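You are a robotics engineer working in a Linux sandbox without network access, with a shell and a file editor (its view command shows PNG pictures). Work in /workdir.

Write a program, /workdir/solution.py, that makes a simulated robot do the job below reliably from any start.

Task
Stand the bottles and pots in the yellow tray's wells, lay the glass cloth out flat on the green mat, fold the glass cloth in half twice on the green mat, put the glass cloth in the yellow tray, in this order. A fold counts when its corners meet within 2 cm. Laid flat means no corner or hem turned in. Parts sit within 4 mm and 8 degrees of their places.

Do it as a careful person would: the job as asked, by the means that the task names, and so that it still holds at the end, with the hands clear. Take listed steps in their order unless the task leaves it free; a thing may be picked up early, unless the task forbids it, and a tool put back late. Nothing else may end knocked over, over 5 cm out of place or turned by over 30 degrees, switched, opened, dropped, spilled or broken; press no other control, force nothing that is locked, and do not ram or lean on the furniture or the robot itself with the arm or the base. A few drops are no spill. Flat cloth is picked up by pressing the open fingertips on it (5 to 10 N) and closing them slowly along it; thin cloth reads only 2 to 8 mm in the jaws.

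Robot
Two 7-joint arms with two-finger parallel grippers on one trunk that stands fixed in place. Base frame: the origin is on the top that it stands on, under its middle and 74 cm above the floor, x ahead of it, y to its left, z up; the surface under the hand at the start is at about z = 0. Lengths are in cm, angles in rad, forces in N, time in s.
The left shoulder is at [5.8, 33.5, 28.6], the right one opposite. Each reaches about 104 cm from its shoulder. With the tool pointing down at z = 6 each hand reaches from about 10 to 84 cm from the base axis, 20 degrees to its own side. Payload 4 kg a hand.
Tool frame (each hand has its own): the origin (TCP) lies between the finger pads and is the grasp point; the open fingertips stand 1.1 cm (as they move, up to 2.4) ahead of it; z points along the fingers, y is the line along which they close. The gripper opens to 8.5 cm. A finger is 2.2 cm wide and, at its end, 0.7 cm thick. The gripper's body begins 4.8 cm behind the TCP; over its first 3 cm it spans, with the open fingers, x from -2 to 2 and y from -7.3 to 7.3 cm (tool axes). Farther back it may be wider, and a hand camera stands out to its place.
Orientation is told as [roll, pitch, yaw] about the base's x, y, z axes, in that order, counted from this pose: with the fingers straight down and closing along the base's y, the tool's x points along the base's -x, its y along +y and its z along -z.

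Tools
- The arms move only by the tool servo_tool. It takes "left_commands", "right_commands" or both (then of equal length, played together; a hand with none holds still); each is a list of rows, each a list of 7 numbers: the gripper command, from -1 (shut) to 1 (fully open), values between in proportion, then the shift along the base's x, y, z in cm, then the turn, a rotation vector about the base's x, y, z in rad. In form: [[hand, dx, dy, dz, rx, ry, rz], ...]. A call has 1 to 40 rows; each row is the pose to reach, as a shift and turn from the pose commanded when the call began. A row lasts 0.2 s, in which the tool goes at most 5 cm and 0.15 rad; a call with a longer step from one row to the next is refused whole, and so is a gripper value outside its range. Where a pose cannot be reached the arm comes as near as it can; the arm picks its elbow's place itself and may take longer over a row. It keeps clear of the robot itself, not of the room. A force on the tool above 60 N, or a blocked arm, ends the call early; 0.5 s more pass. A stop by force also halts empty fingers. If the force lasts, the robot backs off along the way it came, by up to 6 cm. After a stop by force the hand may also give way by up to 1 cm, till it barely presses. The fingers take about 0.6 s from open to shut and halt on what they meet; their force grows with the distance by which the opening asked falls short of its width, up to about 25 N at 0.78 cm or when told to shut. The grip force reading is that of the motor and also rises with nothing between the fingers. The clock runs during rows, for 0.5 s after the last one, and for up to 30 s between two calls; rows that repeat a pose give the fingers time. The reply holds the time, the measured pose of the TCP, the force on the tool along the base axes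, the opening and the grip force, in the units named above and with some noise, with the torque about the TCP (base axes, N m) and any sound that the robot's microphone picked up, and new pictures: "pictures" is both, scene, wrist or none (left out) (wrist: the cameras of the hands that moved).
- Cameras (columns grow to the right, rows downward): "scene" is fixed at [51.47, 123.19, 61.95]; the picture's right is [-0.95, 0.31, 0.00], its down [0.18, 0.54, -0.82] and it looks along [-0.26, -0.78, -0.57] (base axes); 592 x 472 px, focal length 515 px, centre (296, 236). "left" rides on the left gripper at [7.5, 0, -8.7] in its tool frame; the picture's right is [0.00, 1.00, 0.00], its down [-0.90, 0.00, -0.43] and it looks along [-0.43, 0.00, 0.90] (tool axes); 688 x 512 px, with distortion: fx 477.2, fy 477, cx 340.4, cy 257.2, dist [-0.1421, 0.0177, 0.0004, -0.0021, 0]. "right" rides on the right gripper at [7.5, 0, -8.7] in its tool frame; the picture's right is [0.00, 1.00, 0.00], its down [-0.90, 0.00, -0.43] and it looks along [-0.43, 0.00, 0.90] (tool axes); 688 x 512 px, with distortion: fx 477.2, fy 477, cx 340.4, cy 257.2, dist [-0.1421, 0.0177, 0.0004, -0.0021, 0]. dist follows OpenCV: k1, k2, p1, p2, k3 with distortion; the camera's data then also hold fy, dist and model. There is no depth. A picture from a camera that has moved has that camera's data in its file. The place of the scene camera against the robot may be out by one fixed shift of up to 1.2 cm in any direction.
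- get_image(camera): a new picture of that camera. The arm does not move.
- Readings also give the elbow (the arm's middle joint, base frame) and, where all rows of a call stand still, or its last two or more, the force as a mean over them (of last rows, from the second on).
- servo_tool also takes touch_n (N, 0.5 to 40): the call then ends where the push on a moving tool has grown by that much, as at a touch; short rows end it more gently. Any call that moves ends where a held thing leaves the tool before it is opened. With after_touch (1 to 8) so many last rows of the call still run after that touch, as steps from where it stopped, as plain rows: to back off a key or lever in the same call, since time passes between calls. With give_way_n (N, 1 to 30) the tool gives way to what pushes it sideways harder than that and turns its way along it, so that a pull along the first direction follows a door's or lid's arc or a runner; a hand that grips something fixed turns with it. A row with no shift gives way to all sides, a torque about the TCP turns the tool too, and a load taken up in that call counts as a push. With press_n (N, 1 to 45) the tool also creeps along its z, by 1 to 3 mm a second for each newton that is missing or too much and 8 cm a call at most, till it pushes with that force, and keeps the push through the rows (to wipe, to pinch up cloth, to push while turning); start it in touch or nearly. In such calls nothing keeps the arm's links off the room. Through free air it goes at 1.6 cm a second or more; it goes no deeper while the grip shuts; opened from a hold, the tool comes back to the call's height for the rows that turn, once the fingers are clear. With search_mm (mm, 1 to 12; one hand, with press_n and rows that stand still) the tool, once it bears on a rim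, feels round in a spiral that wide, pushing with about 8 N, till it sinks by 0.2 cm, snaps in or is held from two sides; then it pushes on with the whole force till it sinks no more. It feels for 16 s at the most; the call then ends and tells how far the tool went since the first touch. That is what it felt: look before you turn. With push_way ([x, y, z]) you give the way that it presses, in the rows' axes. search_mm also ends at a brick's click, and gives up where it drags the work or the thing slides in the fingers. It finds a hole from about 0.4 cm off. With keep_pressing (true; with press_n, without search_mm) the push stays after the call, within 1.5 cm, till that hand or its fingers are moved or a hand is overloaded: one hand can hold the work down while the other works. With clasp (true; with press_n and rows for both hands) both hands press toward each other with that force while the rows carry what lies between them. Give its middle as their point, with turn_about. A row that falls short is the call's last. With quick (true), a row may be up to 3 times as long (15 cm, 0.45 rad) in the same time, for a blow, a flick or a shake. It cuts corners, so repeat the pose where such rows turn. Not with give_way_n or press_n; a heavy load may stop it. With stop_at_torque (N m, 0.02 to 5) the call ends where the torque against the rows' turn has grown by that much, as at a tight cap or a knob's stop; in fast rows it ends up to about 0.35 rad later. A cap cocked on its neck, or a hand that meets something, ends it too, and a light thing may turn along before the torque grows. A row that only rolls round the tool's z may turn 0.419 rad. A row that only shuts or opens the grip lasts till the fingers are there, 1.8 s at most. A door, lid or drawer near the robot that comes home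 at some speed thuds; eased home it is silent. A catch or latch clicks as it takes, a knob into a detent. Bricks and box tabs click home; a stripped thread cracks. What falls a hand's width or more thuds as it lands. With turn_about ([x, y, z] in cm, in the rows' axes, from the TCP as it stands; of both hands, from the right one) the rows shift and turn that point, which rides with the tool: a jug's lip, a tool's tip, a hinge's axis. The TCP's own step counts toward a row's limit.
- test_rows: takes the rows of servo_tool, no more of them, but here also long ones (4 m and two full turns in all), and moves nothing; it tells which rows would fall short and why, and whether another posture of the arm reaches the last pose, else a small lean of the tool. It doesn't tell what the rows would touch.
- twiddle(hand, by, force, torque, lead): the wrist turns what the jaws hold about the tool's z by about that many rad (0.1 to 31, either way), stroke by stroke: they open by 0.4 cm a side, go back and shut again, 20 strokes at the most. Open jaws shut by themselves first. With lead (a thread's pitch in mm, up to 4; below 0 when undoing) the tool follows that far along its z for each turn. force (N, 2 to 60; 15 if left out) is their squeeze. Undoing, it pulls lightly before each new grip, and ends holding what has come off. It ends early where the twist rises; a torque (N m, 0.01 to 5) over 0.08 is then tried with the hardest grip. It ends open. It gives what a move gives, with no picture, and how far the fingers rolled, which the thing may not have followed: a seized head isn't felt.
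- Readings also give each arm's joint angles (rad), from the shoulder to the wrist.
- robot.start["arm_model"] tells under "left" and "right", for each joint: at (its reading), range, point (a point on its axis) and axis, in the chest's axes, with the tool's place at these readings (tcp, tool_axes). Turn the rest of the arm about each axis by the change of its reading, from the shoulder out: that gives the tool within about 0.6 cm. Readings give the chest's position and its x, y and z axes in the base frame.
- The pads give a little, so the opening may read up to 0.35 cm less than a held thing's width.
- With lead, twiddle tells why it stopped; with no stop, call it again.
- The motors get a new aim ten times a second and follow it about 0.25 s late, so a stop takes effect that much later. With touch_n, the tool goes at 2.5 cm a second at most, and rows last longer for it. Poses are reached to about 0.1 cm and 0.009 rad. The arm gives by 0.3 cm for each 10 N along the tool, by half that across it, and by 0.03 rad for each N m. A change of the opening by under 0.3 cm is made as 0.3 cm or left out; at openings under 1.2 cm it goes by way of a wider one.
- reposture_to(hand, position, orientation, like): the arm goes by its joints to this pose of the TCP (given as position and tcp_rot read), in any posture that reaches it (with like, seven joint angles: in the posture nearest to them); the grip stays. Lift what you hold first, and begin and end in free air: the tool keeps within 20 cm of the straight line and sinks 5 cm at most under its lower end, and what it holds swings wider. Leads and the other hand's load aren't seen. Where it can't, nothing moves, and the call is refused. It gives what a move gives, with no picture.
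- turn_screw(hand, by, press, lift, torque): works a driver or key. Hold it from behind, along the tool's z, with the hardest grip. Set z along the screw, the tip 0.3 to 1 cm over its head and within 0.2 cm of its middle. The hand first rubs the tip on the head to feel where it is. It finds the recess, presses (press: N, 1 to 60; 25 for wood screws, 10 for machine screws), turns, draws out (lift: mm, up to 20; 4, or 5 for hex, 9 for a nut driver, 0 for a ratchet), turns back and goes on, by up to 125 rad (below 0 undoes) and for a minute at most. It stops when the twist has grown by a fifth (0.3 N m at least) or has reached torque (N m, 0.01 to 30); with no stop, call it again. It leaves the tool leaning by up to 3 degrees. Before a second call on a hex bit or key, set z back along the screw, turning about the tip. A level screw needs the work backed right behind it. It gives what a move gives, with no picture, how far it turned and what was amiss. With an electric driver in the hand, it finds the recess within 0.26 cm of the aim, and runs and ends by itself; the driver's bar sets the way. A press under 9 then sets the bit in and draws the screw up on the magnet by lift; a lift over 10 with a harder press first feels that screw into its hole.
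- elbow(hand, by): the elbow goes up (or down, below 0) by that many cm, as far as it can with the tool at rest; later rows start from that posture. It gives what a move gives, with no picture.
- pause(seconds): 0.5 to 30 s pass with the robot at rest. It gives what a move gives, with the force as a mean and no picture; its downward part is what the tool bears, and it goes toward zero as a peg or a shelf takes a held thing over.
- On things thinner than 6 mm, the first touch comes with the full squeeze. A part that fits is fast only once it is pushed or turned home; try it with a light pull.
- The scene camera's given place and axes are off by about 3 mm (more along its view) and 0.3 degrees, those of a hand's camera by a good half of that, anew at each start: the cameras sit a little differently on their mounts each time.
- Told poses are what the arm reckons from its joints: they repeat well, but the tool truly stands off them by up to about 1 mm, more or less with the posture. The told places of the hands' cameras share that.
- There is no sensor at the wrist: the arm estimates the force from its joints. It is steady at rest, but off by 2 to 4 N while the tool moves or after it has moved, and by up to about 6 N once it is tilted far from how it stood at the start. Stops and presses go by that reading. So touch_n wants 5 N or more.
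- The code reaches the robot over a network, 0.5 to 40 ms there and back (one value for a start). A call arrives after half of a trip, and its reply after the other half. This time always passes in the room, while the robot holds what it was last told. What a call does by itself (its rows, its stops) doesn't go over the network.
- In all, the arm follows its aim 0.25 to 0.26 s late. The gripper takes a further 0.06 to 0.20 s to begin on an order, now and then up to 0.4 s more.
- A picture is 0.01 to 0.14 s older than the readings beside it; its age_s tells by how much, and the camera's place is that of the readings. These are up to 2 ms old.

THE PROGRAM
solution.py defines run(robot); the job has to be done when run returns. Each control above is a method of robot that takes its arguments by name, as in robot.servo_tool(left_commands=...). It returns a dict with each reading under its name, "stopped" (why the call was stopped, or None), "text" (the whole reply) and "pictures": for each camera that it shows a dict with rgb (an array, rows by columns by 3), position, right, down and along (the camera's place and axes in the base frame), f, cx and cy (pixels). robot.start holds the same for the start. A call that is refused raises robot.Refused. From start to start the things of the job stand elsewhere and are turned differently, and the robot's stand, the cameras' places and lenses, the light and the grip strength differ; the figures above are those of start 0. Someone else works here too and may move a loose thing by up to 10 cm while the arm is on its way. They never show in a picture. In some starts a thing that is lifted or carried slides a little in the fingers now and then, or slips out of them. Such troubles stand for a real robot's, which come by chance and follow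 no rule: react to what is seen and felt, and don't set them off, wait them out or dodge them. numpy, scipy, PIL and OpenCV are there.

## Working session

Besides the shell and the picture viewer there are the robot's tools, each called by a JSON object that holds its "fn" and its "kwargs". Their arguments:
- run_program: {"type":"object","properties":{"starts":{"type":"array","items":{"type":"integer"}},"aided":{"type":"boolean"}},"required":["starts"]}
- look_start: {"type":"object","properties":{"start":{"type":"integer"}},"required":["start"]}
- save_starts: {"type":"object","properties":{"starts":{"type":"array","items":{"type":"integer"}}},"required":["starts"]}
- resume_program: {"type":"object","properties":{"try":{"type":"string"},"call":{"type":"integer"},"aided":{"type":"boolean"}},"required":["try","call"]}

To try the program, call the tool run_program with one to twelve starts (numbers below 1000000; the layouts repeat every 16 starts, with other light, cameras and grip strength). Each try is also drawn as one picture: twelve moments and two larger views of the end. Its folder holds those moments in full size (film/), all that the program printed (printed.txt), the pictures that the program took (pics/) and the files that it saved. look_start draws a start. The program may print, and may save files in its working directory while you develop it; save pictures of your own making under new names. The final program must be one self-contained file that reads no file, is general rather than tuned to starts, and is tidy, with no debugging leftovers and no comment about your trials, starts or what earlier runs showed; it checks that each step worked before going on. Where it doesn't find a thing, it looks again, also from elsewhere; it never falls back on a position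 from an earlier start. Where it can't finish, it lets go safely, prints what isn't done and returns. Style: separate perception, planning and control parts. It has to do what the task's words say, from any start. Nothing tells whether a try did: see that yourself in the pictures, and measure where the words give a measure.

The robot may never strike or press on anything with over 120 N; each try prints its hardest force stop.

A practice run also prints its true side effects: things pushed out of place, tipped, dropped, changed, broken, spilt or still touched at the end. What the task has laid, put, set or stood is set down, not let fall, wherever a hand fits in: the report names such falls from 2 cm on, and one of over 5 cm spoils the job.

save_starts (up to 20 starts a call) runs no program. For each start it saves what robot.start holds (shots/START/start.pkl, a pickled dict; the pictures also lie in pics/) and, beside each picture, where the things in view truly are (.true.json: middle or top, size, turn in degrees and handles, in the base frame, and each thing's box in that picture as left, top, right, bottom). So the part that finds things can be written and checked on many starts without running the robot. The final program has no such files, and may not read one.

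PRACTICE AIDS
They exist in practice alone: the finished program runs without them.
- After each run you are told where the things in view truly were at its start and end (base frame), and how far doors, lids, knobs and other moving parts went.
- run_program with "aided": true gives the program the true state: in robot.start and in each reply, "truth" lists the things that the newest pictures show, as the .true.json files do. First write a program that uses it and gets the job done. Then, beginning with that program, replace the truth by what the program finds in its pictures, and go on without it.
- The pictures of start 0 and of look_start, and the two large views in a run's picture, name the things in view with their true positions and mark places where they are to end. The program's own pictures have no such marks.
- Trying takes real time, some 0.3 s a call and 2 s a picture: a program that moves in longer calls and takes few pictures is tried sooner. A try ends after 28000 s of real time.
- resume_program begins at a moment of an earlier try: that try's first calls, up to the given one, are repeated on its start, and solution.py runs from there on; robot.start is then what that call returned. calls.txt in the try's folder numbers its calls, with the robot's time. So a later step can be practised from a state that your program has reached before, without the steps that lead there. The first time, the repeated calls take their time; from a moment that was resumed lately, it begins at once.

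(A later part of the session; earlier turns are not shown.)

View /tmp/m4.png

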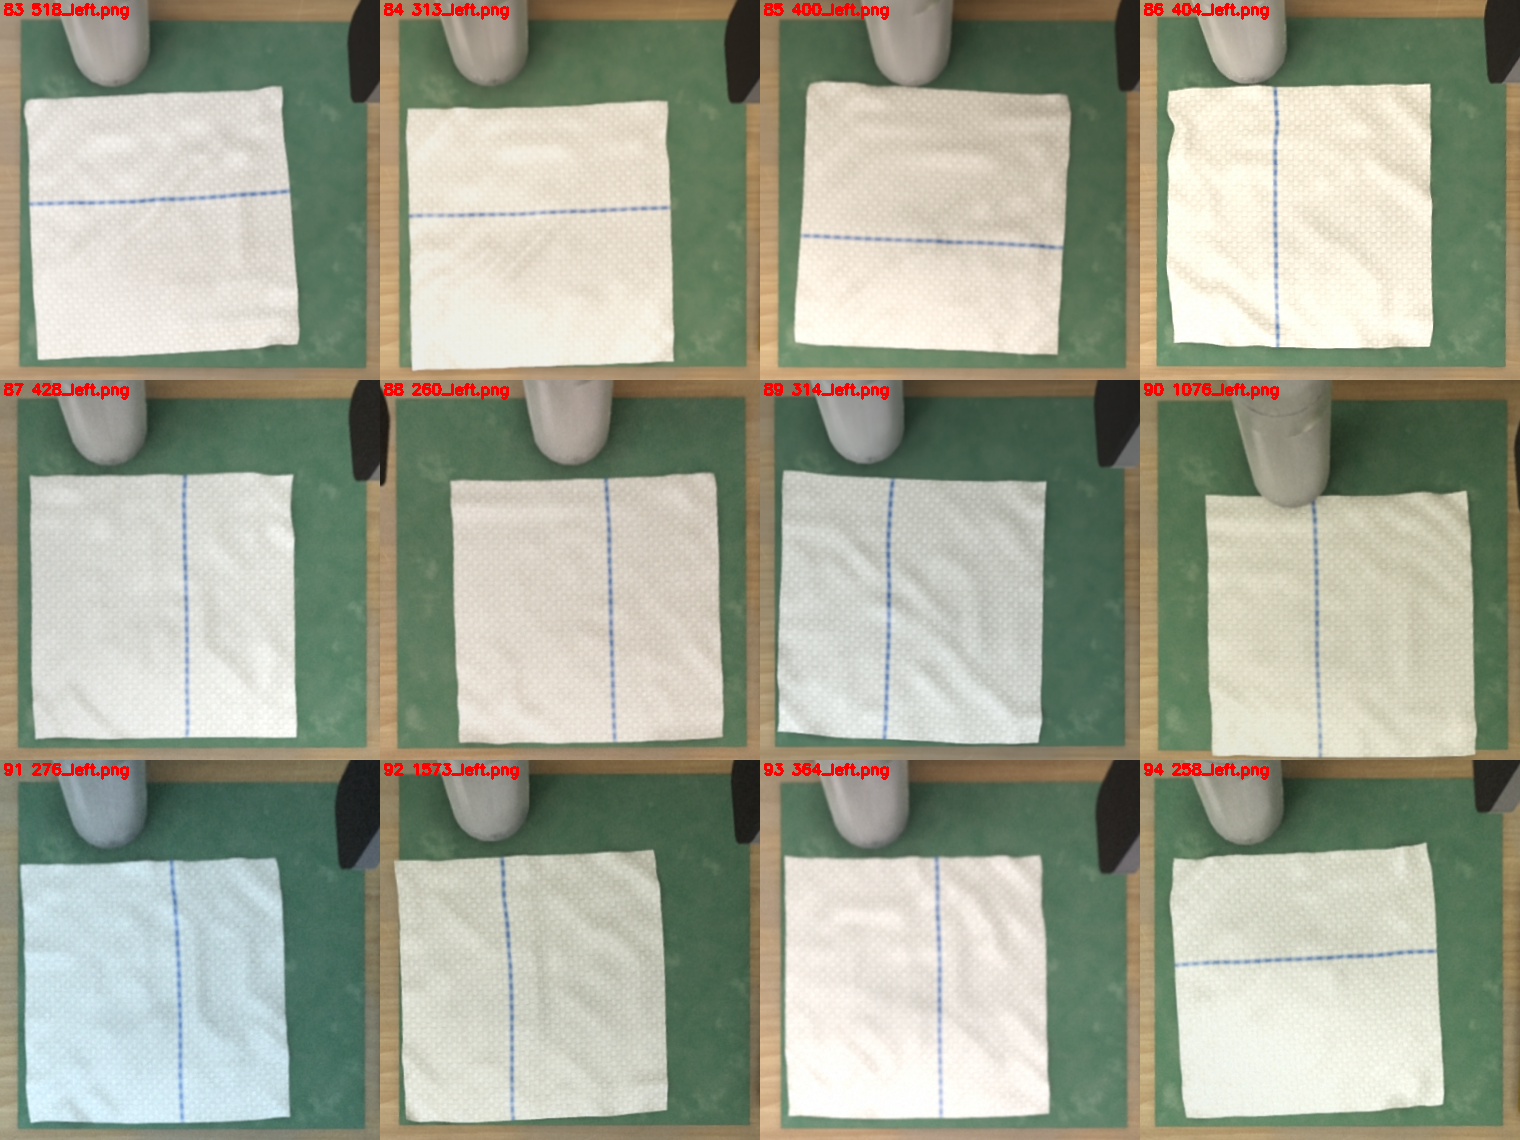

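View /workdir/runs/077_start85/film.png

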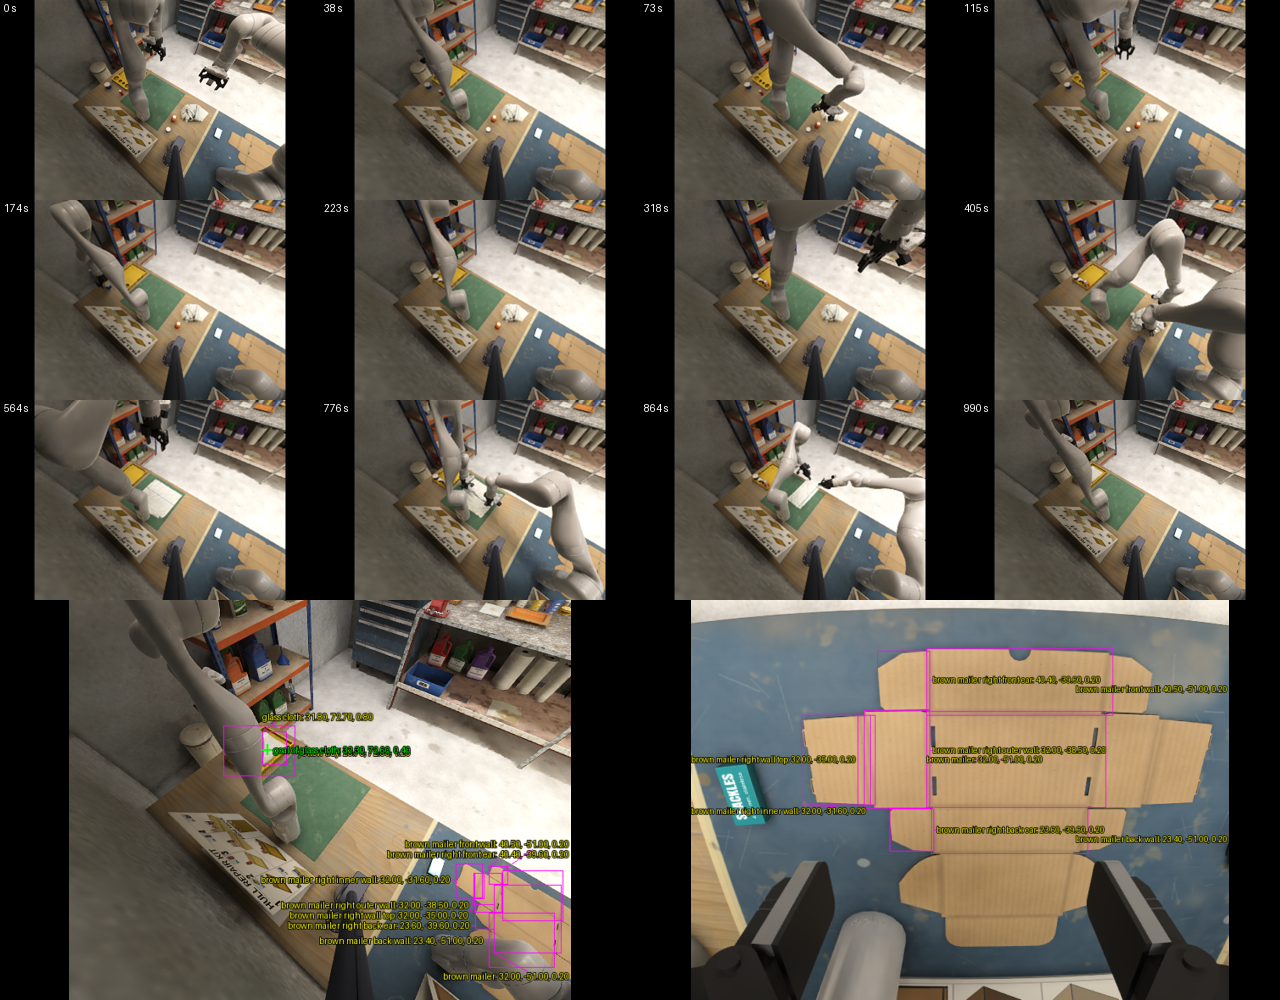

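```bash
cd /workdir; grep -n -i -E "truth|open\(|pickle|imwrite|debug|TODO|\btrial|start [0-9]|harness" solution.py; grep -n "print(" solution.py; python3 -m py_compile solution.py && echo compiles; cmp solution.py runs/077_start94/solution.py && echo "unchanged since the last batch"
```

```text
2403:                print('the top layer of the packet is creased; folding anew')
2430:            print(f'{trouble}; looking again')
2435:                print(another)
2450:            print('not done:', '; '.join(stage[0] for stage in stages[done:]))
2452:    print('done')
compiles
unchanged since the last batch
```

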